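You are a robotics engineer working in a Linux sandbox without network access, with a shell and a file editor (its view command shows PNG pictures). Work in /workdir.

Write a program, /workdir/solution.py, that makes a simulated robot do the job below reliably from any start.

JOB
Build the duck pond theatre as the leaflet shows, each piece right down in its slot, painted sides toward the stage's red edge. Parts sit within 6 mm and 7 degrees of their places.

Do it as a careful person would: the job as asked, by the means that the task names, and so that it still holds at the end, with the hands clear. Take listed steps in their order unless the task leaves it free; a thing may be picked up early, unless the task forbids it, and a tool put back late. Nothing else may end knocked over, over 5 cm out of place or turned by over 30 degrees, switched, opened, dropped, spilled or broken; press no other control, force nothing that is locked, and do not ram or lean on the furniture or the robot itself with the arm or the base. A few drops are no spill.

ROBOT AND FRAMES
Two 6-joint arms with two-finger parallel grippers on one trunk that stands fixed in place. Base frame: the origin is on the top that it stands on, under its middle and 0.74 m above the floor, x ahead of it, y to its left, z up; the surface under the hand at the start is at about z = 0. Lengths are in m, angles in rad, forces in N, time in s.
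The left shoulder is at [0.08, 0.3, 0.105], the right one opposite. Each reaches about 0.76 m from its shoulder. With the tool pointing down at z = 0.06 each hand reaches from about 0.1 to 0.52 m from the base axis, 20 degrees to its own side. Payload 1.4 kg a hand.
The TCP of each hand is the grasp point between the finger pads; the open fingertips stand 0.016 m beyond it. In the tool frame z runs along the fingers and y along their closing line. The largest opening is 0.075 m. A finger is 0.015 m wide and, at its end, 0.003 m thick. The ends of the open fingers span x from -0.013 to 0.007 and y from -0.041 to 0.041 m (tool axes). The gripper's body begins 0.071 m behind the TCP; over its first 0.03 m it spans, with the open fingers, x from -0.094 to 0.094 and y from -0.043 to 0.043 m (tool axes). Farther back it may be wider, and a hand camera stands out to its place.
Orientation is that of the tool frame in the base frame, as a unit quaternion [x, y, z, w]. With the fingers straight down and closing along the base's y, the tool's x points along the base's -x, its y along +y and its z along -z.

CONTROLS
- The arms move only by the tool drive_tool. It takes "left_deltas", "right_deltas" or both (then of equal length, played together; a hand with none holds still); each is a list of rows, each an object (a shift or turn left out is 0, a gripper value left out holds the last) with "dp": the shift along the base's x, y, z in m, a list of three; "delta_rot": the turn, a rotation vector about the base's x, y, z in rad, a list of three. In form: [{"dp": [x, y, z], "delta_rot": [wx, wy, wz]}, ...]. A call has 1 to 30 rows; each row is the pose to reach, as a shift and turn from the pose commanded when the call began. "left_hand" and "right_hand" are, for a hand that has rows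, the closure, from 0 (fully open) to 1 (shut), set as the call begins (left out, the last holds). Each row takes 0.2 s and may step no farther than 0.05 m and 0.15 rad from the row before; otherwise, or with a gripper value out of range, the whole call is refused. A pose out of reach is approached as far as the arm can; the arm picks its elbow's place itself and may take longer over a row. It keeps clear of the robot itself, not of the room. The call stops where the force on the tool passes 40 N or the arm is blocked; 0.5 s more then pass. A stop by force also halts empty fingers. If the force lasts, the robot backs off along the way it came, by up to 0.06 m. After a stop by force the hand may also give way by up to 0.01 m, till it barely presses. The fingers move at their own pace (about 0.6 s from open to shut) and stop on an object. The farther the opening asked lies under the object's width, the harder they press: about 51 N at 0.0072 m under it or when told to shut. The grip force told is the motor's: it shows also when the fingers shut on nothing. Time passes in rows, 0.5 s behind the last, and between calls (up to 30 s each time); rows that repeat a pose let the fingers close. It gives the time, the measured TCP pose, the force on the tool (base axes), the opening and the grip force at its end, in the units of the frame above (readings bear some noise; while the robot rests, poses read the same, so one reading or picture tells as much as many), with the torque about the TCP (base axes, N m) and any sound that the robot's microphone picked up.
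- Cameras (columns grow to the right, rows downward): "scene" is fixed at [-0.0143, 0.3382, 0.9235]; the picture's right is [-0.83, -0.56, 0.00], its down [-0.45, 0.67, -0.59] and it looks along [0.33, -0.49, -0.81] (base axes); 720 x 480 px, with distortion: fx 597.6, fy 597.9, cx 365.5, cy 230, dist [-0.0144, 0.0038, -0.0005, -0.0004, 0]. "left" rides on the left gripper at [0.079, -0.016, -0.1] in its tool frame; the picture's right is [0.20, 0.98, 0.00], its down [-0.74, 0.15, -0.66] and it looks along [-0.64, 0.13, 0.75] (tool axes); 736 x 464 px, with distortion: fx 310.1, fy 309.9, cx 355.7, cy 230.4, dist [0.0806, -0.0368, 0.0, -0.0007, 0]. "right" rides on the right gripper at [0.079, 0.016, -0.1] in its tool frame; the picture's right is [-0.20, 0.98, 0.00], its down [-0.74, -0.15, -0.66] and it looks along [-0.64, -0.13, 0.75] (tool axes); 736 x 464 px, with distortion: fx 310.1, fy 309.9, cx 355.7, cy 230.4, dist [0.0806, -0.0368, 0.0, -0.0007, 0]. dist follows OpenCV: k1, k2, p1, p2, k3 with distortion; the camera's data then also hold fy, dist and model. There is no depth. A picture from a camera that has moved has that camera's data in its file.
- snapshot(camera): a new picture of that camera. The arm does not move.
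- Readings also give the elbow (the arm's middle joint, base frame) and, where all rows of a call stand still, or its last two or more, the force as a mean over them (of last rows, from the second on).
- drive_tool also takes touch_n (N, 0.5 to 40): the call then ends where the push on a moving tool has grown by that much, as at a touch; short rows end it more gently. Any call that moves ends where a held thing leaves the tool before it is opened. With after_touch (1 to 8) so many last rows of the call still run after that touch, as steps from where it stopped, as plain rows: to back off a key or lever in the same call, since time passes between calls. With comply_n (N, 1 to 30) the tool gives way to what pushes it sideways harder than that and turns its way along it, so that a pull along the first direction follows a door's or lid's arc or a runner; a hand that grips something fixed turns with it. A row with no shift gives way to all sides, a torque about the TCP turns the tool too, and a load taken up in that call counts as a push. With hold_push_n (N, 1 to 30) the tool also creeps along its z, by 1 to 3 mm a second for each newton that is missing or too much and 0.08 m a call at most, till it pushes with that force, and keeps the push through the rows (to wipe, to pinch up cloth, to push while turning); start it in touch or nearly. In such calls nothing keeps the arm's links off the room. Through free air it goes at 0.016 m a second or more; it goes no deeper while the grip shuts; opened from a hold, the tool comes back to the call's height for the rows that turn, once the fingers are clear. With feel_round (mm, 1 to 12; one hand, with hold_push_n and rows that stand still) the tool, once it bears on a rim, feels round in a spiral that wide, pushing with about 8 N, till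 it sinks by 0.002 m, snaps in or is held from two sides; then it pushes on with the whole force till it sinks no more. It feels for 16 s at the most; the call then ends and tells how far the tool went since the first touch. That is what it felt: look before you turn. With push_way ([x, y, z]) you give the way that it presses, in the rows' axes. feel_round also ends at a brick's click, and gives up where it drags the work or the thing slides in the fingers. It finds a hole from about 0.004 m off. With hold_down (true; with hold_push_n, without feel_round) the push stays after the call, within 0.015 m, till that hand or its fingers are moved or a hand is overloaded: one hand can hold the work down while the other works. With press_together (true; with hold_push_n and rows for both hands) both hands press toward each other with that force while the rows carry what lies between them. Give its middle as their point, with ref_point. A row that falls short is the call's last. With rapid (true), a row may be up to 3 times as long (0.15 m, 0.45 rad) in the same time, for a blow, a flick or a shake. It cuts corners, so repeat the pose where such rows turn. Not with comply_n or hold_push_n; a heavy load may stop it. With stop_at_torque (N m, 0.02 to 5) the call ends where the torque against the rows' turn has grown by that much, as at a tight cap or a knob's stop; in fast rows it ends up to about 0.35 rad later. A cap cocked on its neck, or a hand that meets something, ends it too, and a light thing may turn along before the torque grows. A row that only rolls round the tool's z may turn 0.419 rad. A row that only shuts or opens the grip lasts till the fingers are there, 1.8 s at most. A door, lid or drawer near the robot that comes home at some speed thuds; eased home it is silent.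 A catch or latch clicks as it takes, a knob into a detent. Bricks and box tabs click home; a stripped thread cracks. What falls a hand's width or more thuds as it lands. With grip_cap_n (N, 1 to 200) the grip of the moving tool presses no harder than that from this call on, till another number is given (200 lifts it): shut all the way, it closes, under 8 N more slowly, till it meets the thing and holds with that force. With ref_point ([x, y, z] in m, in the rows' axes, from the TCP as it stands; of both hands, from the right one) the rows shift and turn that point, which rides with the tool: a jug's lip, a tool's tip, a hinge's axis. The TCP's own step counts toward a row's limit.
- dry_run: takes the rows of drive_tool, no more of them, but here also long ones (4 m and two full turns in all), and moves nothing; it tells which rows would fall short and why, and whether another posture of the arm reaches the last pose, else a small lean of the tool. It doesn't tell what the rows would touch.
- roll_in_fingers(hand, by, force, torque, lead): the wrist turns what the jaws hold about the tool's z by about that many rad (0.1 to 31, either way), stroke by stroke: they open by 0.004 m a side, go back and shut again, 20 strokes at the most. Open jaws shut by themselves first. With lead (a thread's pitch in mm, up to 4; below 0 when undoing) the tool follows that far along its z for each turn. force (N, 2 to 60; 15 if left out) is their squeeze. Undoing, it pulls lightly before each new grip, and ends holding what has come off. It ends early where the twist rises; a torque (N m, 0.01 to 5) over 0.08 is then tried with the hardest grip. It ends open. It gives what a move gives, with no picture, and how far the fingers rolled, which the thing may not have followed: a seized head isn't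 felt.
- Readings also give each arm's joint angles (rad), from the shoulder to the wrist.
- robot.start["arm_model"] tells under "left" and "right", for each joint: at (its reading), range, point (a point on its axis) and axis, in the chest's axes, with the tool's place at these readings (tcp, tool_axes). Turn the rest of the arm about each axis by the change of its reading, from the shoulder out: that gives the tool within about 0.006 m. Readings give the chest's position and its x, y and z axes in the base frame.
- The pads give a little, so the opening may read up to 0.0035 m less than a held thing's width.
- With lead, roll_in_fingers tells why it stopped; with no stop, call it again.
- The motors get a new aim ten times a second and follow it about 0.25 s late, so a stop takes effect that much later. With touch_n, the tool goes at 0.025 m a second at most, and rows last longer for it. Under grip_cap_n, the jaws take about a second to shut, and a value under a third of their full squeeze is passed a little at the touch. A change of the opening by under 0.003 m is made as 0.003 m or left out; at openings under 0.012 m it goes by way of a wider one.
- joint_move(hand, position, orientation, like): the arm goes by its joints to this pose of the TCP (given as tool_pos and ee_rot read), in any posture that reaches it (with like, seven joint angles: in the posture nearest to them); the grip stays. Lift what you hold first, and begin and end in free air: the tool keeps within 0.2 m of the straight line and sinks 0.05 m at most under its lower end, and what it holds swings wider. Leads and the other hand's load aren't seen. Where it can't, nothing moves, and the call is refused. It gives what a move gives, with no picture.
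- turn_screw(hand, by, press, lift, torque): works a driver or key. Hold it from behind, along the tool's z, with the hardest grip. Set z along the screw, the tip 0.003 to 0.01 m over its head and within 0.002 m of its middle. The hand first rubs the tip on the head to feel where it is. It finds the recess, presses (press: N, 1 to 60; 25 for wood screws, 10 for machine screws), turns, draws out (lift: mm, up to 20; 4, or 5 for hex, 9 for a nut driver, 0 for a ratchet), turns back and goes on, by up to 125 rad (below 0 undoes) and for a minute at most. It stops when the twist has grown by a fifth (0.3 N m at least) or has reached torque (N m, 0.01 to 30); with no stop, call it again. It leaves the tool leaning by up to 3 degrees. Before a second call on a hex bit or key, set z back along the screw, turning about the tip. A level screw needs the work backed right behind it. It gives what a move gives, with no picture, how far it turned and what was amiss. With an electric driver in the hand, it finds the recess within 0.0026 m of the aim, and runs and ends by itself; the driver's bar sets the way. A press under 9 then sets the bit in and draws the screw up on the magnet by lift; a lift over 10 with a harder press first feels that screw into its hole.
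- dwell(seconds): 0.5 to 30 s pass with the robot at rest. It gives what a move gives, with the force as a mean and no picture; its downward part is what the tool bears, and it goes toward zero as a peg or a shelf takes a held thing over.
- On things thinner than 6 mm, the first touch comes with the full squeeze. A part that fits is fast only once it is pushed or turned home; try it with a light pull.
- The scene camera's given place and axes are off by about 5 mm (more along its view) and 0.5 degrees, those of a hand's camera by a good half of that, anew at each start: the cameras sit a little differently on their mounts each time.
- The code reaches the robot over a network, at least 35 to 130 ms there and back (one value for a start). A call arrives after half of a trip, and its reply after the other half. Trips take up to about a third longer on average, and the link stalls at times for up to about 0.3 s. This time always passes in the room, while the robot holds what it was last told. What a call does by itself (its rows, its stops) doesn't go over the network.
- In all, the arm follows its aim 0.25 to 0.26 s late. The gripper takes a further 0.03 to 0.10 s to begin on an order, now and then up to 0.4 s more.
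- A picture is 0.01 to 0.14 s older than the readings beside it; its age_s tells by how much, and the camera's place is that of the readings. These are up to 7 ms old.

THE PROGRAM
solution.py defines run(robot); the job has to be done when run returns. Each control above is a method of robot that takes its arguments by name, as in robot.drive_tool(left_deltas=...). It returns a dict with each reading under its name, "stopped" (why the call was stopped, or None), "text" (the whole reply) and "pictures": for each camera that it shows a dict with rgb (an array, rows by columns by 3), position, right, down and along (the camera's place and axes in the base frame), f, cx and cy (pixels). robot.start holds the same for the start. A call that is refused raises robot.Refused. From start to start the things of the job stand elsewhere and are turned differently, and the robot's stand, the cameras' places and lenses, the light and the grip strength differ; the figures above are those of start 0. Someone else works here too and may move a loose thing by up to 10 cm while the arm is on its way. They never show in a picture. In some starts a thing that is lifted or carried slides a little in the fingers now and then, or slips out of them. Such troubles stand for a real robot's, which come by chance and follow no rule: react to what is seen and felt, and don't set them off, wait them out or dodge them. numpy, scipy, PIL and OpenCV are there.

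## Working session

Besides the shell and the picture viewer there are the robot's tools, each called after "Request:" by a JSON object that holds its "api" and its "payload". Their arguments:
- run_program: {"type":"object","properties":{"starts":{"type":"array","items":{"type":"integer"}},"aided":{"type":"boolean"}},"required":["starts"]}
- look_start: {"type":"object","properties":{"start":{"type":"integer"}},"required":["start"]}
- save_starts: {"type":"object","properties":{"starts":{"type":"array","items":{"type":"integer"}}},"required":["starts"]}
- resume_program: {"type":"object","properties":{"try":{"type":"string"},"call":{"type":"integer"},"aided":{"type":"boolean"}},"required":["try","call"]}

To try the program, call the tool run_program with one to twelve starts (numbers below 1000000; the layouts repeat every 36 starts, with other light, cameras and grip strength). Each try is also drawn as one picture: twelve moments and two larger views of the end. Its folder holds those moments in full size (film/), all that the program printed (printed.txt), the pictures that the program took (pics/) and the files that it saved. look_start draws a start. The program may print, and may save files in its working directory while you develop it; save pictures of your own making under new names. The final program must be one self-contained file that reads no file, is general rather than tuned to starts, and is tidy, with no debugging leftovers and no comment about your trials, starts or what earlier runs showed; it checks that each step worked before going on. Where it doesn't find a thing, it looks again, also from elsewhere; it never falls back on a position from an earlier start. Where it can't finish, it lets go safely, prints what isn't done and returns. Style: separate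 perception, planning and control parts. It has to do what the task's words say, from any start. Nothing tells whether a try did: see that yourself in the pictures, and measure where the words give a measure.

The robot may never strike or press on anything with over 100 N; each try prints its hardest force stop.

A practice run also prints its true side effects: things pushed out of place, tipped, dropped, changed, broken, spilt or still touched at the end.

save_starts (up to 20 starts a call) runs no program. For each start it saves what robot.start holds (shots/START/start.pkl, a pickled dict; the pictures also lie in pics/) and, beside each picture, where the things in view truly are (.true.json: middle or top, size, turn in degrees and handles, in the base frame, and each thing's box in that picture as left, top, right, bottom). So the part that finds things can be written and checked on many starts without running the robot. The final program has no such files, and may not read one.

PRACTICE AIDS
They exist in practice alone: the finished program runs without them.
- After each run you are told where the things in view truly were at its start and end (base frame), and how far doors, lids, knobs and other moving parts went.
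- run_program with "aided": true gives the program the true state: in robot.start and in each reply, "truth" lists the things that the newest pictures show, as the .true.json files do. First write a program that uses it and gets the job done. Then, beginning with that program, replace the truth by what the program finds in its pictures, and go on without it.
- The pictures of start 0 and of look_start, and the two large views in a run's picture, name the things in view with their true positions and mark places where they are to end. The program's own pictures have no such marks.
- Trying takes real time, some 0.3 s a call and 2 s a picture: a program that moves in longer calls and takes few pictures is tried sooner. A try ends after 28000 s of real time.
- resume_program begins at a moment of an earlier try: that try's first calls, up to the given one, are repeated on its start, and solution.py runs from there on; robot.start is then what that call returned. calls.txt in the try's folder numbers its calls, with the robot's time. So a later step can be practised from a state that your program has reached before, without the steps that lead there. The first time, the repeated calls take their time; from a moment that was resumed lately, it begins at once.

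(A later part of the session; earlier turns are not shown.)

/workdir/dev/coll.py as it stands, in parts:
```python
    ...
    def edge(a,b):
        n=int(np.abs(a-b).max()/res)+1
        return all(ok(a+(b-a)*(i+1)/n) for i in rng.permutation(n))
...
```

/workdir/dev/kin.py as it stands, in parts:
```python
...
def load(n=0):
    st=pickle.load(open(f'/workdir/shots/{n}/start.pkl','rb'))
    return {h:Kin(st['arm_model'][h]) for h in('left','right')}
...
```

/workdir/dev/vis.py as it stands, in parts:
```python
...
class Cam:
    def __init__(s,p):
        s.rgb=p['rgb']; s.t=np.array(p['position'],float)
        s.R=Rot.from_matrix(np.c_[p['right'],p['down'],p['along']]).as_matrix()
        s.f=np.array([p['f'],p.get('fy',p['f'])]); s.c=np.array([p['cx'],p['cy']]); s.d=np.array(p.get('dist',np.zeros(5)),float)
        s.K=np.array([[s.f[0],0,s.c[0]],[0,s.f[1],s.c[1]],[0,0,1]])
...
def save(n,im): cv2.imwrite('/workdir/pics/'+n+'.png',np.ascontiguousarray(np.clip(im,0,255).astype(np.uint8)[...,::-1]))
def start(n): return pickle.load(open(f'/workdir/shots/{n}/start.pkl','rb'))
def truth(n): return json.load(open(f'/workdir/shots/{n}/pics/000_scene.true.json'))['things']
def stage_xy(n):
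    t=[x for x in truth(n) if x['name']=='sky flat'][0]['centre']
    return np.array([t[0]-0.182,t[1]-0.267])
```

View /workdir/pics/a.png

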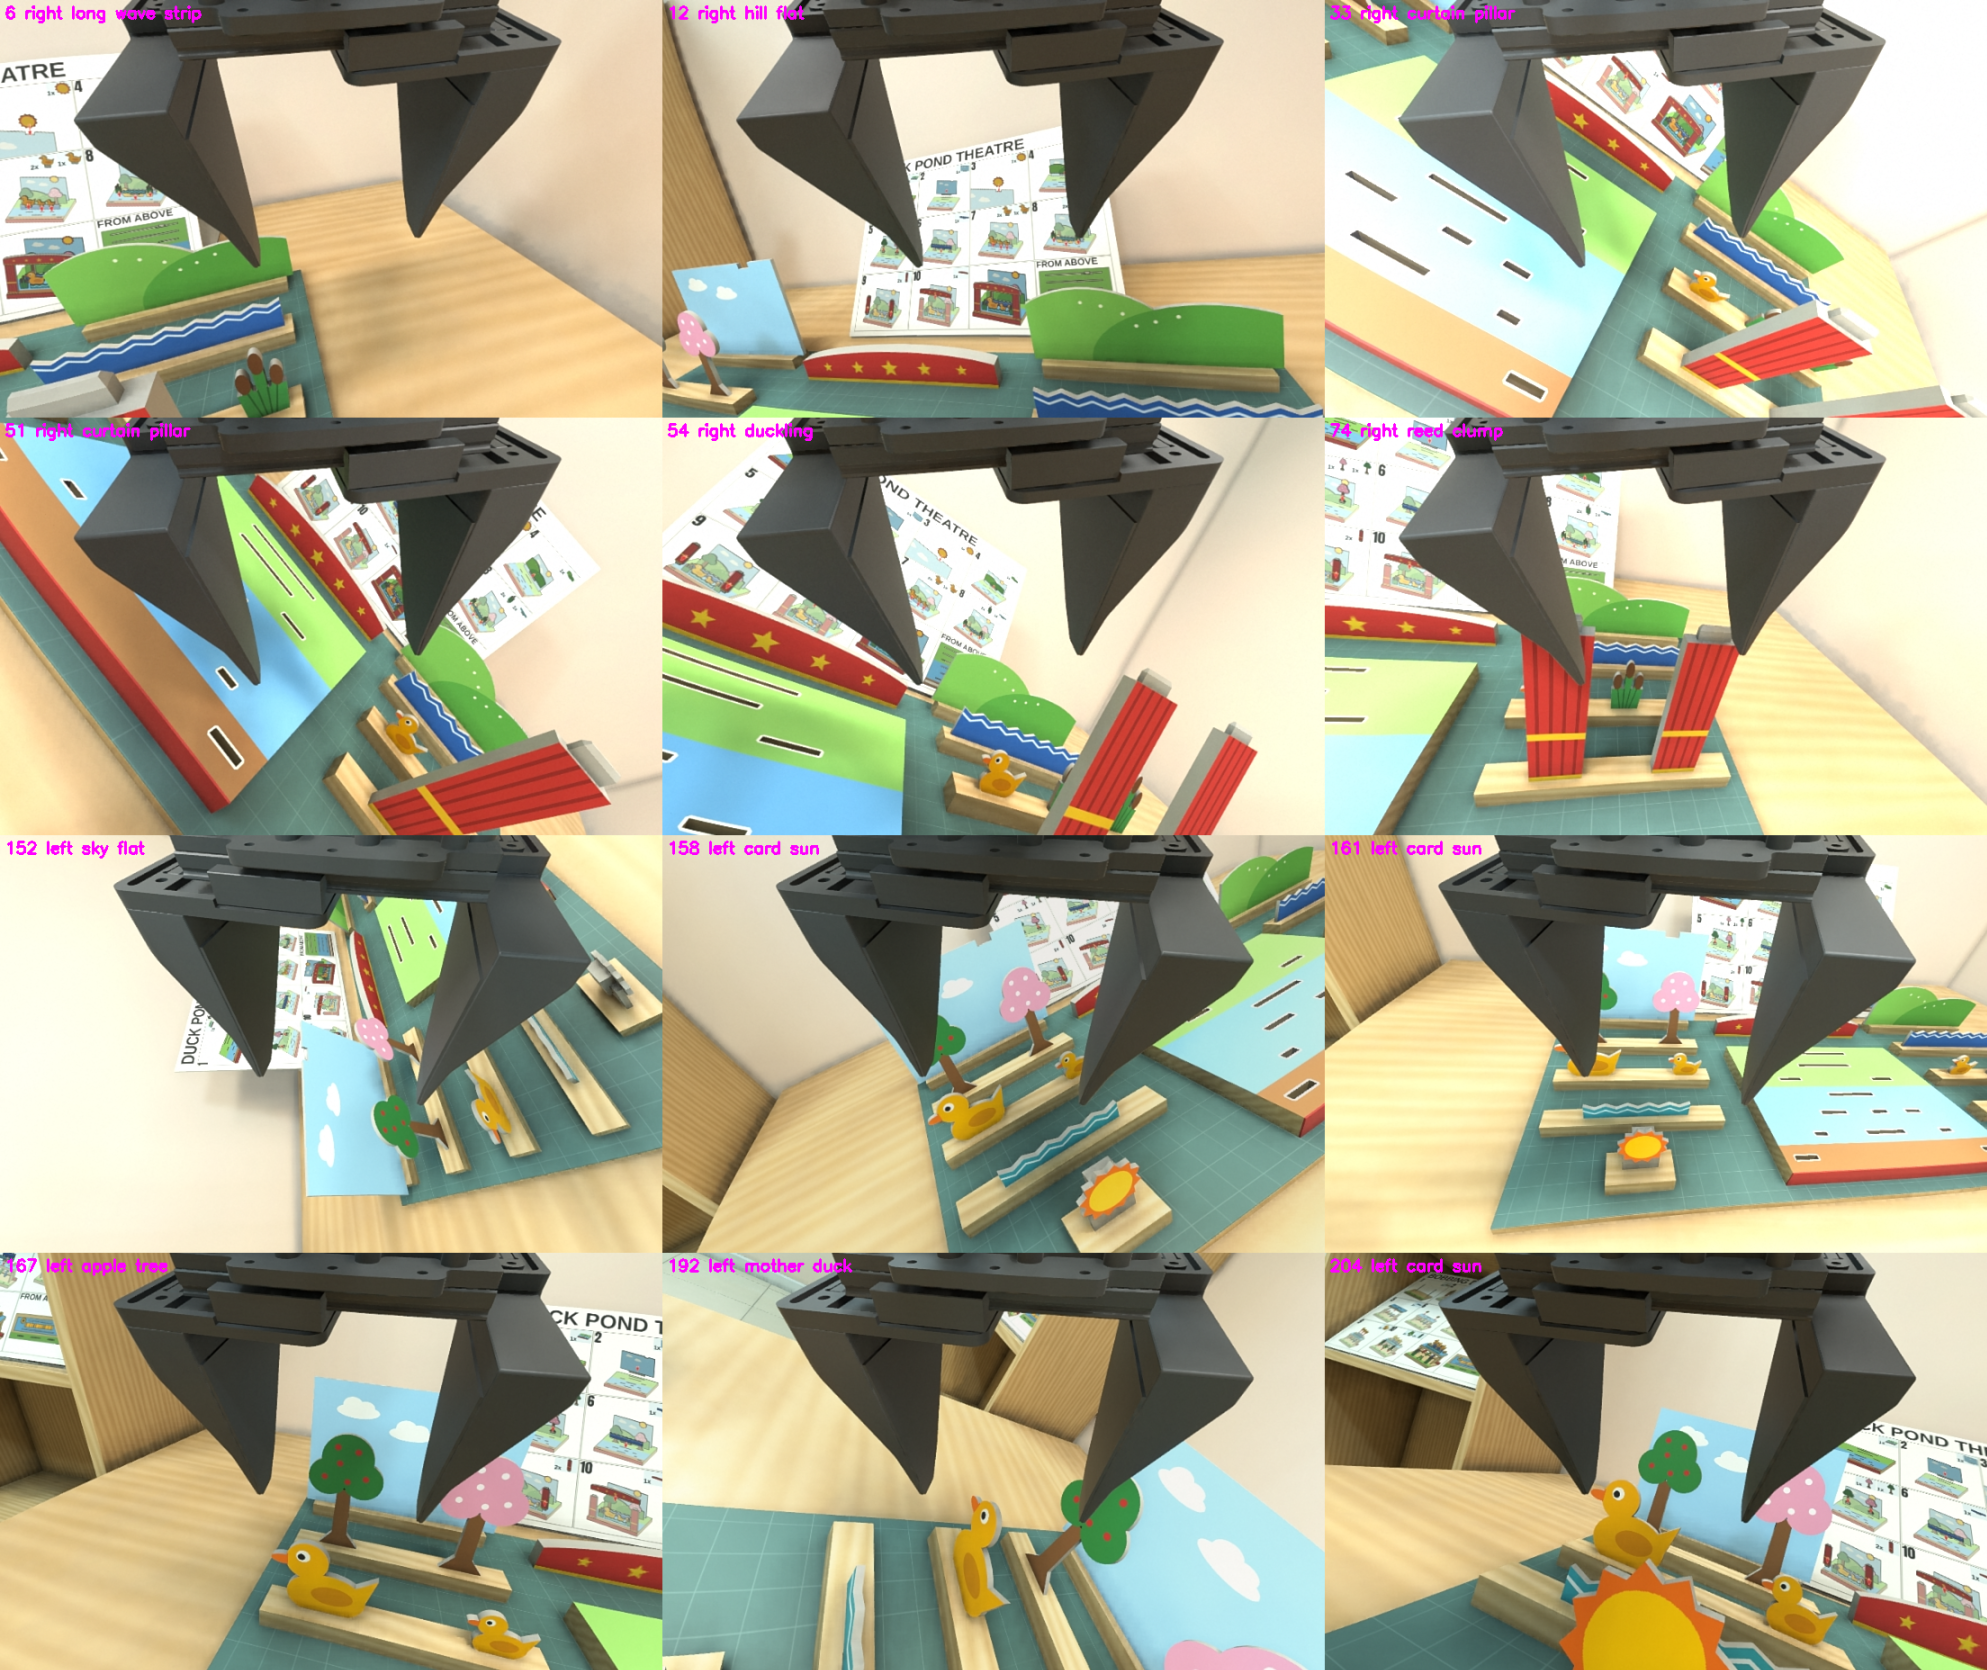

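```bash
mkdir -p /workdir/src && cd /workdir/src && cat > p0_head.py <<'EOF'
"""Builds the duck pond theatre with two arms, guided by the hand cameras.

Parts: geometry, the kit's model, the robot's model, perception, planning, control, the job.
Lengths are in metres unless a table says millimetres; poses are 4 x 4 matrices.
"""
import itertools

import cv2
import numpy as np
from scipy.spatial.transform import Rotation

MM = 0.001
HANDS = ("left", "right")
EOF
cat > p1_geometry.py <<'EOF'
# ======================================================================================
# Geometry
# ======================================================================================


def turn(vector):
    return cv2.Rodrigues(np.asarray(vector, float))[0]


def turn_vector(matrix):
    return Rotation.from_matrix(matrix[:3, :3]).as_rotvec()


def rot_x(a):
    c, s = np.cos(a), np.sin(a)
    return np.array([[1, 0, 0], [0, c, -s], [0, s, c]])


def rot_y(a):
    c, s = np.cos(a), np.sin(a)
    return np.array([[c, 0, s], [0, 1, 0], [-s, 0, c]])


def rot_z(a):
    c, s = np.cos(a), np.sin(a)
    return np.array([[c, -s, 0], [s, c, 0], [0, 0, 1]])


def pose(position=(0, 0, 0), rotation=None):
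    matrix = np.eye(4)
    matrix[:3, 3] = position
    if rotation is not None:
        matrix[:3, :3] = rotation
    return matrix


def inverse(frame):
    back = frame[:3, :3].T
    return pose(-back @ frame[:3, 3], back)


def carry(frame, points):
    return np.asarray(points, float) @ frame[:3, :3].T + frame[:3, 3]


def nudged(frame, step):
    """The frame shifted by step[:3] and turned about its own origin by step[3:], in outer axes."""
    return pose(frame[:3, 3] + step[:3], turn(step[3:6]) @ frame[:3, :3])


def shifted(frame, shift):
    return pose(frame[:3, 3] + shift, frame[:3, :3])


def difference(frame, reference):
    """The step that nudges reference into frame."""
    return np.r_[frame[:3, 3] - reference[:3, 3], turn_vector(frame[:3, :3] @ reference[:3, :3].T)]


def skew(v):
    return np.array([[0, -v[2], v[1]], [v[2], 0, -v[0]], [-v[1], v[0], 0]])


def lever(arm):
    """Maps a step of a frame to the step of a frame fixed to it at the given offset."""
    matrix = np.eye(6)
    matrix[:3, 3:] = -skew(arm)
    return matrix


def in_axes(rotation):
    """Maps a step given in the rotation's own axes to outer axes."""
    return np.kron(np.eye(2), rotation[:3, :3])


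def spread(*deviations):
    return np.diag(np.square(np.hstack(deviations).astype(float)))


def unit(v):
    return v / np.maximum(np.linalg.norm(v, axis=-1, keepdims=True), 1e-12)


def rectangle(u0, u1, v0, v1):
    return [(u0, v0), (u1, v0), (u1, v1), (u0, v1)]


class Prism:
    """An outline (mm) drawn out along one axis, with paint on one of its two faces.

    Upright prisms have their outline in y and z and their paint toward -x; flat ones have it in x and y
    and their paint on top. A decal is an outline with a colour.
    """
    CELL = 0.25 * MM
    BORDER = 40

    def __init__(self, outline, depth, paint, side, back=None, decals=(), flat=False):
        self.outline = np.array(outline, float) * MM
        self.axes = [0, 1, 2] if flat else [1, 2, 0]
        self.low = np.r_[self.outline.min(0), depth[0] * MM]
        self.high = np.r_[self.outline.max(0), depth[1] * MM]
        self.flat = flat
        self.is_box = len(outline) == 4
        self.decals = [np.array(shape, float) * MM for shape, _ in decals]
        self.colours = np.array([side, side if back is None else back, paint] + [c for _, c in decals], float)
        self.cell = max(self.CELL, (self.high - self.low)[:2].max() / 1100)
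        self.corner = self.low[:2] - self.BORDER * self.cell
        size = np.ceil((self.high[:2] - self.corner) / self.cell).astype(int) + self.BORDER
        inside = self._filled(np.zeros(size[::-1], np.uint8), self.outline, 1)
        self.field = self.cell * (cv2.distanceTransform(1 - inside, cv2.DIST_L2, 5)
                                  - cv2.distanceTransform(inside, cv2.DIST_L2, 5) + inside)
        self.painting = np.full(size[::-1], 2, np.uint8)
        for index, shape in enumerate(self.decals):
            self._filled(self.painting, shape, 3 + index)

    def _filled(self, image, shape, value):
        return cv2.fillPoly(image, [np.round((shape - self.corner) / self.cell * 16).astype(np.int32)], value, shift=4)

    def _cells(self, points):
        cells = np.rint((points[..., :2] - self.corner) / self.cell).astype(int)
        return np.clip(cells[..., 1], 0, self.field.shape[0] - 1), np.clip(cells[..., 0], 0, self.field.shape[1] - 1)

    def _outer(self, local):
        points = np.empty_like(local)
        points[..., self.axes] = local
        return points

    def distance(self, points):
        local = points[..., self.axes]
        beyond = np.maximum(self.low - local, local - self.high)
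        across = np.hypot(np.maximum(beyond[..., 0], 0), np.maximum(beyond[..., 1], 0))
        across = np.where(across > 0, across, beyond[..., :2].max(-1))
        if not self.is_box:
            across = np.maximum(across, self.field[self._cells(local)])
        along = beyond[..., 2]
        return np.hypot(np.maximum(across, 0), np.maximum(along, 0)) + np.minimum(np.maximum(across, along), 0)

    def cast(self, origin, rays, shrink):
        """Which rays hit, how far out, and the colour there."""
        origin, rays = origin[self.axes], rays[:, self.axes]
        rays = np.where(np.abs(rays) < 1e-9, 1e-9, rays)
        first, second = (self.low + shrink - origin) / rays, (self.high - shrink - origin) / rays
        entries = np.minimum(first, second)
        near, far = np.maximum(entries.max(1), 0), np.maximum(first, second).min(1)
        hit = np.flatnonzero(near < far)
        near, far, rays, entries = near[hit], far[hit], rays[hit], entries[hit]
        face = entries.argmax(1) == 2
        if not self.is_box and len(hit):
            steps = near[:, None] + (far - near)[:, None] * np.linspace(0, 1, 24)
            inside = self.field[self._cells(origin + steps[..., None] * rays[:, None])] <= -shrink
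            kept, entry = inside.any(1), inside.argmax(1)
            near = steps[np.arange(len(hit)), entry][kept]
            face, hit, rays = (face & (entry == 0))[kept], hit[kept], rays[kept]
        painted = face & ((rays[:, 2] < 0) == self.flat)
        index = np.where(painted, self.painting[self._cells(origin + near[:, None] * rays)], face.astype(int))
        return hit, near, self.colours[index]

    def edges(self, spacing):
        """Points on the edges and the decals' borders, and the edges' directions."""
        front = self.high[2] if self.flat else self.low[2]
        loops = [(self.outline, self.low[2]), (self.outline, self.high[2])] + [(d, front) for d in self.decals]
        lines = [(np.r_[a, w], np.r_[b, w]) for loop, w in loops for a, b in zip(loop, np.roll(loop, -1, 0))]
        ways = unit(np.roll(self.outline, -1, 0) - self.outline)
        for corner in self.outline[(ways * np.roll(ways, 1, 0)).sum(1) < 0.6]:
            lines.append((np.r_[corner, self.low[2]], np.r_[corner, self.high[2]]))
        points, directions = [], []
        for a, b in lines:
            count = max(1, int(np.linalg.norm(b - a) / spacing))
            points.append(a + (b - a) * ((np.arange(count) + 0.5) / count)[:, None])
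            directions.append(np.tile(unit(b - a), (count, 1)))
        return self._outer(np.vstack(points)), self._outer(np.vstack(directions))


class Shape:
    """A rigid thing made of prisms."""
    SPACING = 1.5 * MM

    def __init__(self, prisms):
        self.prisms = prisms
        points, directions = zip(*(prism.edges(self.SPACING) for prism in prisms))
        self.points, self.directions = np.vstack(points), np.vstack(directions)
        self.rank = (np.arange(len(self.points)) * 0.6180339887) % 1
        self.low, self.high = self.points.min(0), self.points.max(0)

    def distance(self, points):
        return np.min([prism.distance(points) for prism in self.prisms], axis=0)
EOF
cat > p4_edges.py <<'EOF'
# ======================================================================================
# Perception: fitting the model's edges to pictures
# ======================================================================================


class View:
    """A picture, its lens, the pose of its camera in the board's frame, and where the robot hides the scene."""

    def __init__(self, picture):
        self.image = np.asarray(picture["rgb"], np.float32)
        self.size = np.array(self.image.shape[1::-1])
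        self.focal = np.array([picture["f"], picture.get("fy", picture["f"])])
        self.centre = np.array([picture["cx"], picture["cy"]])
        self.lens = np.array(picture.get("dist", np.zeros(5)), float)
        axes = Rotation.from_matrix(np.c_[picture["right"], picture["down"], picture["along"]]).as_matrix()
        self.told = pose(picture["position"], axes)
        self.pose = self.told.copy()
        self.hidden = np.zeros(self.image.shape[:2], np.uint8)
        self._slopes = {}

    def pixels(self, local):
        x, y = (local[..., :2] / np.maximum(local[..., 2:], 1e-3)).T
        k1, k2, p1, p2, k3 = self.lens
        r = np.minimum(x * x + y * y, 2.4)
        gain = 1 + r * (k1 + r * (k2 + r * k3))
        bent = np.stack([x * gain + 2 * p1 * x * y + p2 * (r + 2 * x * x),
                         y * gain + 2 * p2 * x * y + p1 * (r + 2 * y * y)]).T
        return bent * self.focal + self.centre

    def project(self, points):
        return self.pixels(carry(inverse(self.pose), points))

    def pixel_rates(self, points):
        """How the points' pixels change as they move, n x 2 x 3."""
        here = self.project(points)
        return np.stack([(self.project(points + step) - here) / 1e-5 for step in np.eye(3) * 1e-5], axis=2)

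    def rays(self, pixels):
        matrix = np.array([[self.focal[0], 0, self.centre[0]], [0, self.focal[1], self.centre[1]], [0, 0, 1]])
        flat = cv2.undistortPoints(np.asarray(pixels, float).reshape(-1, 1, 2), matrix, self.lens)[:, 0]
        return unit(np.c_[flat, np.ones(len(flat))]) @ self.pose[:3, :3].T

    def shows(self, points, border=4):
        local = carry(inverse(self.pose), points)
        pixels = self.pixels(local)
        shown = (local[:, 2] > 0.02) & (pixels > border).all(1) & (pixels < self.size - 1 - border).all(1)
        cells = pixels[shown].astype(int)
        shown[shown] = self.hidden[cells[:, 1], cells[:, 0]] == 0
        return shown

    def colours(self, pixels):
        grid = np.asarray(pixels, np.float32).reshape(len(pixels), -1, 2)
        found = cv2.remap(self.image, grid[..., 0], grid[..., 1], cv2.INTER_LINEAR, borderMode=cv2.BORDER_REPLICATE)
        return found.reshape(*np.shape(pixels)[:-1], 3)

    def slopes(self, blur):
        """Colour gradients along columns and rows, scaled so that a step's peak is its height."""
        if blur not in self._slopes:
            soft = cv2.GaussianBlur(self.image, (0, 0), blur)
            self._slopes[blur] = np.concatenate(np.gradient(soft, axis=(1, 0)), axis=2) * 2.5 * blur
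        return self._slopes[blur]


class Body:
    """A shape at a pose in the board's frame."""

    def __init__(self, shape, frame):
        self.shape, self.pose = shape, frame


def trace(origin, rays, bodies, shrink=0.0):
    """The distance to the first body along each ray, and the colour expected there."""
    reach = np.full(len(rays), np.inf)
    colours = np.where(rays[:, 2:] < -0.3, TABLE, WALL).astype(float)
    for body in bodies:
        start, ways = carry(inverse(body.pose), origin), rays @ body.pose[:3, :3]
        middle, radius = (body.shape.low + body.shape.high) / 2, np.linalg.norm(body.shape.high - body.shape.low) / 2
        offset = middle - start
        near = np.flatnonzero(offset @ offset - np.maximum(ways @ offset, 0) ** 2 < (radius + MM) ** 2)
        for prism in body.shape.prisms if len(near) else ():
            hit, distance, colour = prism.cast(start, ways[near], shrink)
            nearer = distance < reach[near[hit]]
            hit = near[hit[nearer]]
            reach[hit], colours[hit] = distance[nearer], colour[nearer]
    return reach, colours


class Edges:
    """The edge points of a body that a view should show, with the colour step expected across each."""
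    LEAST_STEP = 22

    def __init__(self, view, body, scene, pitch=4.0):
        self.view, self.body = view, body
        shape, eye = body.shape, view.pose[:3, 3]
        points = carry(body.pose, shape.points)
        chosen = np.flatnonzero(view.shows(points))
        along = view.project(points[chosen] + shape.directions[chosen] @ body.pose[:3, :3].T * shape.SPACING)
        along -= view.project(points[chosen])
        dense = shape.rank[chosen] < np.linalg.norm(along, axis=1) / pitch
        chosen, along = chosen[dense], unit(along[dense])
        lengths = np.linalg.norm(points[chosen] - eye, axis=1)
        clear = trace(eye, unit(points[chosen] - eye), scene, 0.3 * MM)[0] > lengths - 0.5 * MM
        chosen, along = chosen[clear], along[clear]
        normals, steps = np.c_[-along[:, 1], along[:, 0]], np.zeros((len(chosen), 3))
        if len(chosen):
            pixels = view.project(points[chosen])
            sides = trace(eye, view.rays(np.r_[pixels + 1.3 * normals, pixels - 1.3 * normals]), scene)[1]
            steps = sides[:len(chosen)] - sides[len(chosen):]
        strong = np.linalg.norm(steps, axis=1) > self.LEAST_STEP
        self.index, self.normals = chosen[strong], normals[strong]
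        self.heights, self.tints = np.linalg.norm(steps[strong], axis=1), unit(steps[strong])
        self.found = self.strengths = self.misses = None

    def __len__(self):
        return len(self.index)

    def points(self):
        return carry(self.body.pose, self.body.shape.points[self.index])

    def search(self, span, most=4):
        """Finds the likeliest real edges along each point's normal, within span pixels."""
        offsets = np.arange(-span - 1, span + 1.01, 0.5)
        pixels = self.view.project(self.points())
        line = pixels[:, None] + offsets[:, None] * self.normals[:, None]
        along = np.c_[self.normals[:, 1], -self.normals[:, 0]][:, None]
        profile = sum(self.view.colours(line + side * along) for side in (-1, 0, 1)) / 3
        steps = profile[:, 3:] + profile[:, 2:-1] - profile[:, 1:-2] - profile[:, :-3]
        matching = np.einsum("nkc,nc->nk", steps, self.tints)
        sizes = np.linalg.norm(steps, axis=2)
        response = np.where(matching > 0.45 * sizes, np.sqrt(np.abs(matching) * sizes), 0)
        before, here, after = response[:, :-2], response[:, 1:-1], response[:, 2:]
        peak = (here >= before) & (here > after) & (before > 0) & (after > 0)
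        strength = np.where(peak, np.clip((here - 8) / (0.35 * self.heights[:, None] + 10), 0, 1), 0)
        places = offsets[2:-3] + 0.25 + 0.25 * (before - after) / np.minimum(before - 2 * here + after, -1e-6)
        best = np.argsort(-strength + 0.01 * np.abs(offsets[2:-3]), axis=1)[:, :most]
        self.strengths = np.take_along_axis(strength, best, 1)
        places = np.where(self.strengths > 0, np.take_along_axis(places, best, 1), 0)
        self.found = places + (pixels * self.normals).sum(1)[:, None]

    def weigh(self, width):
        """Each point's distance to its best edge at this width of doubt, and its weight."""
        gaps = self.found - (self.view.project(self.points()) * self.normals).sum(1)[:, None]
        weights = self.strengths / (1 + (gaps / width) ** 2) ** 2
        best = weights.argmax(1)[:, None]
        gaps, strengths = np.take_along_axis(gaps, best, 1)[:, 0], np.take_along_axis(self.strengths, best, 1)[:, 0]
        self.misses = np.where(strengths > 0.25, np.abs(gaps), np.inf)
        return gaps, weights.max(1)


class Fit:
    """Moves the loose cameras and bodies, within their joint covariance, till the model's edges meet the pictures'."""
    NOISE = 0.9

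    def __init__(self, views, targets, scene, loose, covariance):
        self.views, self.targets, self.scene, self.loose = views, targets, scene, loose
        self.start = [thing.pose.copy() for thing in loose]
        values, vectors = np.linalg.eigh(covariance)
        kept = values > 1e-14
        self.root = vectors[:, kept] * np.sqrt(values[kept])
        self.state = np.zeros(kept.sum())
        self.information = np.eye(kept.sum())
        self.sets = []

    def _place(self, state):
        self.state = state
        for thing, start, step in zip(self.loose, self.start, (self.root @ state).reshape(-1, 6)):
            thing.pose = nudged(start, step)

    def _sample(self, pitch):
        sets = (Edges(view, body, self.scene, pitch) for view in self.views for body in self.targets)
        self.sets = [edges for edges in sets if len(edges)]

    def _rates(self, edges):
        points = edges.points()
        rates = edges.view.pixel_rates(points)
        full = np.zeros((len(points), 2, len(self.root)))
        for place, thing in enumerate(self.loose):
            sign = 1 if thing is edges.body else -1 if thing is edges.view else 0
            if sign:
                arms = (points - thing.pose[:3, 3])[:, None]
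                full[:, :, 6 * place:6 * place + 6] = sign * np.concatenate([rates, np.cross(arms, rates)], axis=2)
        return full @ self.root

    def hunt(self, rng, draws=500):
        """A random search that narrows down on the best overlap of the edges, from blurred to sharp."""
        width = np.eye(len(self.state)) * 1.3
        for _ in range(9):
            self._sample(9.0)
            if not self.sets:
                return
            rates = [self._rates(edges) for edges in self.sets]
            across = np.vstack([np.einsum("nc,ncp->np", e.normals, r) for e, r in zip(self.sets, rates)])
            doubt = np.percentile(np.linalg.norm(across @ width, axis=1), 75)
            if doubt < 1.6:
                return
            blur = min((1.5, 2.5, 4.0, 7.0), key=lambda b: abs(b - 0.35 * doubt))
            for _ in range(2):
                centre = np.zeros(len(self.state)) if _ == 0 else centre
                steps = centre + rng.standard_normal((draws, len(self.state))) @ width.T
                steps[0] = centre
                scores = self._overlap(rates, steps, blur, rng) - 0.002 * np.square(self.state + steps).sum(1)
                best = steps[np.argsort(-scores)[:draws // 25]]
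                weights = np.linspace(1, 0.1, len(best)) ** 3
                centre = weights @ best / weights.sum()
                width = np.linalg.cholesky(0.7 * np.cov(best.T).reshape(width.shape) + 0.3 * width @ width.T * 0.6)
            self._place(self.state + centre)

    def _overlap(self, rates, steps, blur, rng):
        total, count = np.zeros(len(steps)), 0
        share = min(1.0, 350 / sum(len(edges) for edges in self.sets))
        for edges, rate in zip(self.sets, rates):
            some = rng.random(len(edges)) < share
            view = edges.view
            pixels = view.project(edges.points()[some]) + np.einsum("ncp,sp->snc", rate[some], steps)
            cells = np.clip(np.rint(pixels).astype(int), 0, view.size - 1)
            pattern = (edges.normals[some, :, None] * edges.tints[some, None]).reshape(-1, 6)
            slopes = view.slopes(blur)[cells[..., 1], cells[..., 0]]
            match = np.einsum("snk,nk->sn", slopes, pattern)
            match = np.maximum(match, 0) ** 2 / (np.linalg.norm(slopes, axis=2) + 1e-3)
            match *= view.hidden[cells[..., 1], cells[..., 0]] == 0
            total += np.tanh(match / (0.4 * edges.heights[some] + 10)).sum(1)
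            count += some.sum()
        return total / max(count, 1)

    def refine(self, stages=((7, (4.0, 2.5, 1.6)), (3, (1.2, 0.8, 0.8)))):
        for span, widths in stages:
            self._sample(4.0)
            for edges in self.sets:
                edges.search(span)
            across = [np.einsum("nc,ncp->np", edges.normals, self._rates(edges)) for edges in self.sets]
            for width in np.repeat(widths, 2):
                self.information, pull = np.eye(len(self.state)), -self.state
                for edges, rates in zip(self.sets, across):
                    gaps, weights = edges.weigh(width)
                    weighted = rates.T * weights / max(self.NOISE, width) ** 2
                    self.information = self.information + weighted @ rates
                    pull = pull + weighted @ gaps
                self._place(self.state + np.linalg.solve(self.information, pull))
        for edges in self.sets:
            edges.weigh(1.0)
        return self

    def covariance(self):
        return self.root @ np.linalg.solve(self.information, self.root.T)

    def support(self, body=None, view=None):
        """How many edge points were expected, and the share that lie on a real edge."""
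        misses = [e.misses for e in self.sets if body in (None, e.body) and view in (None, e.view)]
        misses = np.concatenate(misses) if misses else np.zeros(0)
        return len(misses), float((misses < 1.0).sum() / max(len(misses), 1))
EOF
cd /workdir/dev; python3 - <<'EOF'
from vis import *
L=pickle.load(open('/workdir/runs/008_start0/log.pkl','rb'))
im=L[161]['pic']['rgb'][::-1,::-1]
def c(x,y): return im[int((y-835)/0.9),int((x-1325)/0.9)]
for n,x,y in [('table',1400,1130),('wall',1500,900),('mat',1720,1190),('racktop',1560,1120),('rackside',1600,1130),('green',1830,1060),('blue',1780,1110),('brown',1900,1152),('red',1880,1175),('stageside',1760,1125),('sky',1640,985),('pink',1675,1000),('hill',1900,1008),('wave',1940,1042),('arch',1775,1025)]: print(n,c(x,y))
EOF
```

```text
table [254 242 176]
wall [67 67 60]
mat [128 174 160]
racktop [229 206 145]
rackside [122 116  81]
green [218 255 165]
blue [192 255 254]
brown [255 199 128]
red [189  77  66]
stageside [100  96  70]
sky [185 245 255]
pink [255 197 220]
hill [132 200  86]
wave [ 50  93 149]
arch [80 81 75]
```

```bash
cd /workdir/src && cat > p2_kit.py <<'EOF'
TABLE, WALL = (225, 195, 135), (225, 215, 195)
MAT, WOOD, WOOD_SIDE = (85, 128, 115), (232, 208, 150), (135, 118, 80)
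WHITE, HOLE, GREY, GREY_BACK = (250, 250, 250), (70, 62, 48), (175, 175, 165), (160, 160, 150)
GRASS, POND, BANK, RED = (170, 225, 110), (155, 215, 250), (220, 160, 100), (185, 60, 52)
MAT_TOP, RACK_TOP, STAGE_TOP = 9, 26, 29
SLOTS={'sky':(82,0,100),'hill':(54,0,76),'apple':(26,66,28),'cherry':(26,-66,28),'long':(-2,0,58),'mother':(-30,42,30),'d1':(-30,-15.5,18),'d2':(-30,-60,18),
'short':(-58,0,44),'r1':(-58,76,14),'r2':(-58,-76,14),'p1':(-84,108,22),'p2':(-84,-108,22)}
def board_shape():
    decals=[(rectangle(12,98,-130,130),GRASS),(rectangle(-98,-70,-130,130),BANK)]
    for x,y,l in SLOTS.values():
        decals.append((rectangle(x-4.2,x+4.2,y-l/2-1.5,y+l/2+1.5),WHITE))
        decals.append((rectangle(x-2.7,x+2.7,y-l/2,y+l/2),HOLE))
    prisms=[Prism(rectangle(-98,98,-130,130),(MAT_TOP,STAGE_TOP),POND,(110,95,65),decals=decals,flat=True),
      Prism(rectangle(-113,207,-380,380),(0,MAT_TOP),MAT,(170,145,100),flat=True)]
    for x in (182,112,42,-23):
        for y in (267,-267):
            prisms.append(Prism(rectangle(x-11.5,x+11.5,y-95,y+95),(MAT_TOP,RACK_TOP),WOOD,WOOD_SIDE,flat=True))
    prisms.append(Prism(rectangle(-95,-65,237,297),(MAT_TOP,RACK_TOP),WOOD,WOOD_SIDE,flat=True))
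    return Shape(prisms)
EOF
cd /workdir/dev; cat > lib.py <<'EOF'
import glob,pickle,json,os,sys,time
_src=''.join(open(f).read()+'\n\n' for f in sorted(glob.glob('/workdir/src/p*.py')))
open('/workdir/dev/_all.py','w').write(_src)
exec(compile(_src,'/workdir/dev/_all.py','exec'))
np.set_printoptions(precision=4,suppress=True,linewidth=180)
def save(n,im): cv2.imwrite('/workdir/pics/'+n+'.png',np.ascontiguousarray(np.clip(im,0,255).astype(np.uint8)[...,::-1]))
def start(n): return pickle.load(open(f'/workdir/shots/{n}/start.pkl','rb'))
def truth(n): return json.load(open(f'/workdir/shots/{n}/pics/000_scene.true.json'))['things']
def stage_xy(n):
    t=[x for x in truth(n) if x['name']=='sky flat'][0]['centre']
    return np.array([t[0]-0.182,t[1]-0.267])
def draw(view,sets,sc=1,flip=True,text='',hid=True):
    im=view.image.copy()
    if hid: im[view.hidden>0]=im[view.hidden>0]*0.6+[0,0,60]
    im=cv2.resize(im,None,fx=sc,fy=sc,interpolation=cv2.INTER_CUBIC); im=np.clip(im,0,255).astype(np.uint8)
    for e in sets:
        if e.view is not view: continue
        px=view.project(e.points()); m=e.misses if e.misses is not None else np.zeros(len(e))
        for p,k in zip(px,m):
            cv2.circle(im,tuple(np.round(((p+.5)*sc-.5)*16).astype(int)),14,(0,0,255) if k<1 else (255,0,0),-1,cv2.LINE_AA,4)
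    if flip: im=np.ascontiguousarray(im[::-1,::-1])
    cv2.putText(im,text,(5,18),0,0.55,(255,0,255),2)
    return im
def grid(ims,cols):
    ims=[cv2.resize(i,ims[0].shape[1::-1]) for i in ims]
    while len(ims)%cols: ims.append(ims[0]*0)
    return np.vstack([np.hstack(ims[i:i+cols]) for i in range(0,len(ims),cols)])
def ortho(view,o,u,v,w,h,scene=None):
    j,i=np.meshgrid(np.arange(w),np.arange(h))
    P=(np.array(o)+j[...,None]*np.array(u)+i[...,None]*np.array(v)).reshape(-1,3)
    m=view.project(P).reshape(h,w,2).astype(np.float32); ok=view.shows(P,1).reshape(h,w)
    return cv2.remap(view.image,m[...,0],m[...,1],cv2.INTER_CUBIC),ok
EOF
cat > t2.py <<'EOF'
from lib import *
import arm as A
T=truth(0); xy=stage_xy(0); B=pose([*xy,0])
board=Body(board_shape(),np.eye(4))
occ=[]
for t in T:
    if t['name'][:3]=='the': continue
    c=(np.array(t['centre'])-[*xy,0])*1000; s=np.array(t['size'])*1000
    occ.append(Prism(rectangle(c[1]-s[0]/2,c[1]+s[0]/2,max(26,c[2]-s[2]/2) if t['name']!='star arch' else 9,c[2]+s[2]/2),(c[0]-s[1]/2,c[0]+s[1]/2),(100,100,100),(100,100,100)))
occ=Body(Shape(occ),np.eye(4))
def mask(v):
    g=cv2.GaussianBlur(v.image,(0,0),1); m=((g.max(2)-g.min(2)<22)&(g.max(2)<150)).astype(np.uint8)
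    n,l=cv2.connectedComponents(m); m=np.isin(l,[x for x in np.unique(l[-5:,250:500]) if x]).astype(np.uint8)
    m=cv2.morphologyEx(m,cv2.MORPH_CLOSE,np.ones((15,15),np.uint8)); v.hidden=cv2.dilate(m,np.ones((9,9),np.uint8))
if __name__=='__main__':
  L=pickle.load(open('/workdir/runs/008_start0/log.pkl','rb')); rng=np.random.default_rng(0); out={}; ims=[]
  for i,e in enumerate(L[:227]):
    if e['kind']!='pic': continue
    v=View(e['pic']); v.pose=inverse(B)@v.told; p0=v.pose.copy(); mask(v); t=time.time()
    best=None
    for tr in range(4):
        v.pose=p0.copy()
        f=Fit([v],[board],[board,occ],[v],spread([.008]*3,[.04]*3)); f.hunt(rng); f.refine()
        if best is None or f.support()[1]>best[0][1]: best=(f.support(),v.pose.copy(),draw(v,f.sets,text=f'{i} {f.support()}'),f.covariance())
        if f.support()[1]>0.6: break
    d=difference(best[1],p0); print(i,e['h'],e['tag'],best[0][0],'%.2f'%best[0][1],d[:3]*1000,np.degrees(d[3:]),tr,'%.1f'%(time.time()-t))
    out[i]=(best[0],best[1],best[3]); ims.append(best[2])
  pickle.dump(out,open('poses8.pkl','wb'))
  save('a',cv2.resize(grid(ims[0:9]+ims[44:47],3),None,fx=.9,fy=.9,interpolation=cv2.INTER_AREA))
EOF
python3 t2.py
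```

```text
6 right long wave strip 342 0.70 [3.428  2.1374 2.6651] [ 1.498   1.1813 -2.4932] 0 0.1
9 right long wave strip 570 0.66 [ 0.7439 -0.7025  2.0653] [ 0.5395  1.786  -1.6852] 0 0.2
12 right hill flat 333 0.58 [-1.169   0.4084  2.421 ] [ 1.3336  1.7846 -2.0716] 3 0.3
15 right stage 1349 0.56 [-0.8685  1.2166  2.6555] [-1.314   1.6178 -1.8289] 3 0.6
18 right stage 1272 0.61 [0.9352 0.5252 0.9594] [-0.2801  1.4378 -2.1971] 0 0.2
21 right stage 1529 0.64 [ 1.7911  0.3027 -0.2997] [-0.222   1.5703 -2.3522] 0 0.2
24 right stage 1665 0.68 [-0.401  -0.3264 -0.8409] [-0.7072  1.4537 -2.3666] 0 0.2
27 right star arch 207 0.73 [-4.5226  9.0635  9.7614] [ 0.1181  1.2588 -2.4009] 0 0.1
30 right star arch 966 0.73 [ 0.4326 -0.8367 -3.6802] [ 0.0696 -1.1027 -2.0885] 0 0.2
33 right curtain pillar 1480 0.65 [ 2.0274  2.7685 -1.9923] [-0.8801 -1.7139 -2.2136] 0 0.2
36 right stage 1471 0.75 [-0.5308  1.2926 -0.6521] [-1.2767 -0.1586 -2.2451] 0 0.2
39 right stage 1431 0.65 [-1.5891  0.9282  0.0496] [-0.9916  0.2707 -2.2219] 0 0.2
42 right stage 1156 0.77 [-1.1955  0.2087 -0.6601] [-0.0777  0.1672 -2.4543] 0 0.2
45 right stage 1351 0.74 [-3.5065 -1.2104 -2.2974] [ 0.2612 -1.402  -2.0158] 0 0.2
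48 right hill flat 567 0.72 [4.4485 4.0367 0.5993] [-1.1154 -1.4673 -1.2193] 0 0.2
51 right curtain pillar 1436 0.71 [ 1.6774  1.2771 -2.8285] [-0.1322 -2.3259 -1.7879] 0 0.2
54 right duckling 813 0.75 [ 3.8095 -1.2411 -1.3545] [ 0.3758 -1.9229 -1.0137] 0 0.2
57 right reed clump 811 0.75 [ 3.853  -1.2618 -1.3801] [ 0.3789 -1.929  -1.0205] 0 0.2
60 right long wave strip 415 0.78 [ 4.7694 -1.1767 -0.5545] [ 0.4118 -2.3298 -0.5482] 0 0.2
63 right duckling 415 0.78 [ 4.8683 -1.1292 -0.6372] [ 0.384  -2.3444 -0.5579] 0 0.2
66 right star arch 222 0.72 [-2.548  -1.4662 -2.4293] [ 0.8789 -0.871  -1.3713] 0 0.1
69 right duckling 794 0.78 [-1.7501  1.4084 -0.3232] [-0.239  -0.9419 -2.0049] 0 0.2
74 right reed clump 714 0.72 [ 1.7117  3.761  -1.7316] [ 0.2183 -0.2591 -2.3111] 0 0.2
77 right reed clump 714 0.73 [ 1.5464  3.9092 -1.8669] [ 0.2032 -0.2995 -2.3374] 0 0.2
80 right curtain pillar 714 0.73 [ 1.6052  3.9693 -1.9283] [ 0.1804 -0.2976 -2.3187] 0 0.2
83 right curtain pillar 725 0.74 [ 0.834   2.1952 -1.3332] [ 0.7098  0.1217 -2.2924] 0 0.1
86 right curtain pillar 992 0.71 [-0.8851  2.864  -3.0593] [ 1.3464 -0.1188 -2.3235] 0 0.2
89 right reed clump 1049 0.67 [ 2.6034  3.5559 -0.0264] [ 0.7497  0.8634 -1.9704] 0 0.2
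92 right reed clump 1060 0.66 [2.5295 3.5941 0.0387] [ 0.7245  0.8504 -1.965 ] 0 0.2
95 right curtain pillar 1055 0.66 [ 2.3369  3.6142 -0.0396] [ 0.7318  0.8334 -1.9678] 0 0.2
100 right stage 1000 0.78 [-3.7823  1.9195 -0.3001] [ 0.2738  1.5242 -2.0114] 0 0.2
103 right stage 1440 0.63 [-4.7294 -4.5581 -0.7991] [-0.7451  0.7773 -2.6202] 0 0.2
107 right stage 1420 0.79 [ 3.9151  0.1442 -2.3788] [-1.2524  1.7569 -1.734 ] 0 0.2
110 right stage 1572 0.80 [ 5.1079 -1.6097 -4.4087] [-1.     -1.7026 -2.1395] 0 0.2
113 right stage 1506 0.75 [ 0.7032 -3.2256 -2.9972] [-1.4915 -0.8934 -2.0388] 0 0.2
116 right stage 1313 0.76 [ 1.66   -4.8091 -2.0397] [-1.2839 -0.9689 -2.5418] 0 0.2
119 right reed clump 252 0.79 [ 6.8153 -3.5788  2.4876] [ 3.1472  1.8931 -1.982 ] 0 0.1
122 right hill flat 74 0.74 [ 1.3103 -0.1018  9.3244] [ 3.1284  2.8685 -1.2491] 0 0.1
127 left duckling 1209 0.72 [-0.8512 -4.407  -0.3942] [ 3.1661 -1.7987  1.685 ] 0 0.2
130 left stage 832 0.92 [-6.7203 -0.8963  1.2821] [ 2.1928 -2.3188  1.7641] 0 0.2
133 left stage 886 0.82 [-5.7573 -0.4447  3.2557] [ 2.5914 -2.3859  1.3828] 0 0.2
136 left stage 1165 0.84 [-2.7162  4.2137  1.6771] [ 3.3028 -1.5479  1.4569] 0 0.2
139 left stage 881 0.84 [-2.3428  3.1095  1.991 ] [ 3.9133 -0.9636  0.7568] 0 0.2
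143 left stage 1024 0.75 [-6.3867  3.0724 -5.1362] [ 2.9837 -0.5677  1.622 ] 0 0.1
146 left stage 1258 0.71 [-4.4929  4.9517 -3.6616] [ 2.3727 -1.2996  2.0442] 0 0.2
149 left stage 783 0.79 [-4.5513  2.3377 -7.012 ] [1.4124 0.1098 2.2345] 0 0.1
152 left sky flat 553 0.77 [-6.3699 -4.999   2.7945] [ 1.6843 -2.4024  0.8912] 0 0.1
155 left sky flat 229 0.94 [-6.1366 -5.4136  0.6235] [ 1.545  -2.8074  0.0207] 0 0.1
158 left card sun 1000 0.73 [ 0.4648 -4.4151 -3.1839] [ 2.617  -3.4566  0.7576] 0 0.2
161 left card sun 1658 0.74 [ 2.6482 -3.9294 -5.1898] [ 2.9133 -2.656   1.5984] 0 0.2
164 left short wave strip 613 0.73 [ 4.1397 -3.6441 -2.5044] [ 3.1103 -1.5182  1.4861] 0 0.1
167 left apple tree 450 0.70 [ 1.7498 -5.6187 -1.814 ] [ 3.2073 -1.3174  1.6781] 0 0.1
170 left mother duck 440 0.69 [ 1.7313 -5.4774 -1.9284] [ 3.1845 -1.3486  1.6494] 0 0.1
173 left cherry tree 445 0.62 [ 2.7187 -8.3752 -1.9945] [3.351  0.1822 2.2462] 0 0.1
176 left stage 1250 0.86 [ 2.7755 -5.7869 -5.5707] [ 4.1287 -0.9076  0.9196] 0 0.1
179 left stage 1515 0.76 [ 1.4598 -7.4759 -3.9392] [ 3.8208 -0.1282  1.166 ] 0 0.2
182 left stage 1211 0.89 [  2.3812  -7.5099 -11.8216] [ 3.963  -0.8291  1.5133] 0 0.2
185 left stage 1482 0.71 [ 4.4554 -2.8998 -9.8227] [ 2.6314 -2.0828  1.6777] 0 0.2
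188 left cherry tree 253 0.64 [ 2.4457  0.995  -0.7498] [ 1.544  -3.3608 -0.2977] 0 0.1
192 left mother duck 462 0.67 [ 5.605   2.8973 -1.2064] [ 1.5405 -0.8032  1.8123] 0 0.1
195 left apple tree 332 0.71 [  6.6922 -12.3718  -0.8102] [ 3.2159 -2.0148  4.0173] 0 0.1
198 left duckling 332 0.71 [  6.757  -11.1834  -1.2263] [ 3.1234 -2.0959  3.787 ] 0 0.1
201 left short wave strip 334 0.69 [  6.5962 -12.4036  -0.7768] [ 3.2219 -2.0238  4.0473] 0 0.1
204 left card sun 334 0.70 [  6.5077 -12.7048  -0.7018] [ 3.2601 -2.0104  4.0912] 0 0.1
208 left mother duck 837 0.55 [ 2.2014 -3.4075  0.5168] [ 1.7874 -3.2312  0.9948] 3 0.5
212 left sky flat 396 0.61 [ 4.2126  1.7421 -3.0379] [ 1.0775 -1.8649  2.1719] 0 0.1
215 left duckling 398 0.61 [ 4.7044  1.1345 -3.471 ] [ 1.196  -1.8688  2.3187] 0 0.1
218 left stage 1251 0.82 [ 6.6548 -5.8537 -6.5483] [2.0663 1.046  2.1632] 0 0.2
221 left stage 1285 0.85 [-0.5623 -8.167  -2.4482] [2.7305 0.4474 2.4048] 0 0.1
224 left cherry tree 764 0.60 [ 6.7002 -6.739   0.1704] [2.2007 1.6243 1.9665] 0 0.2
```

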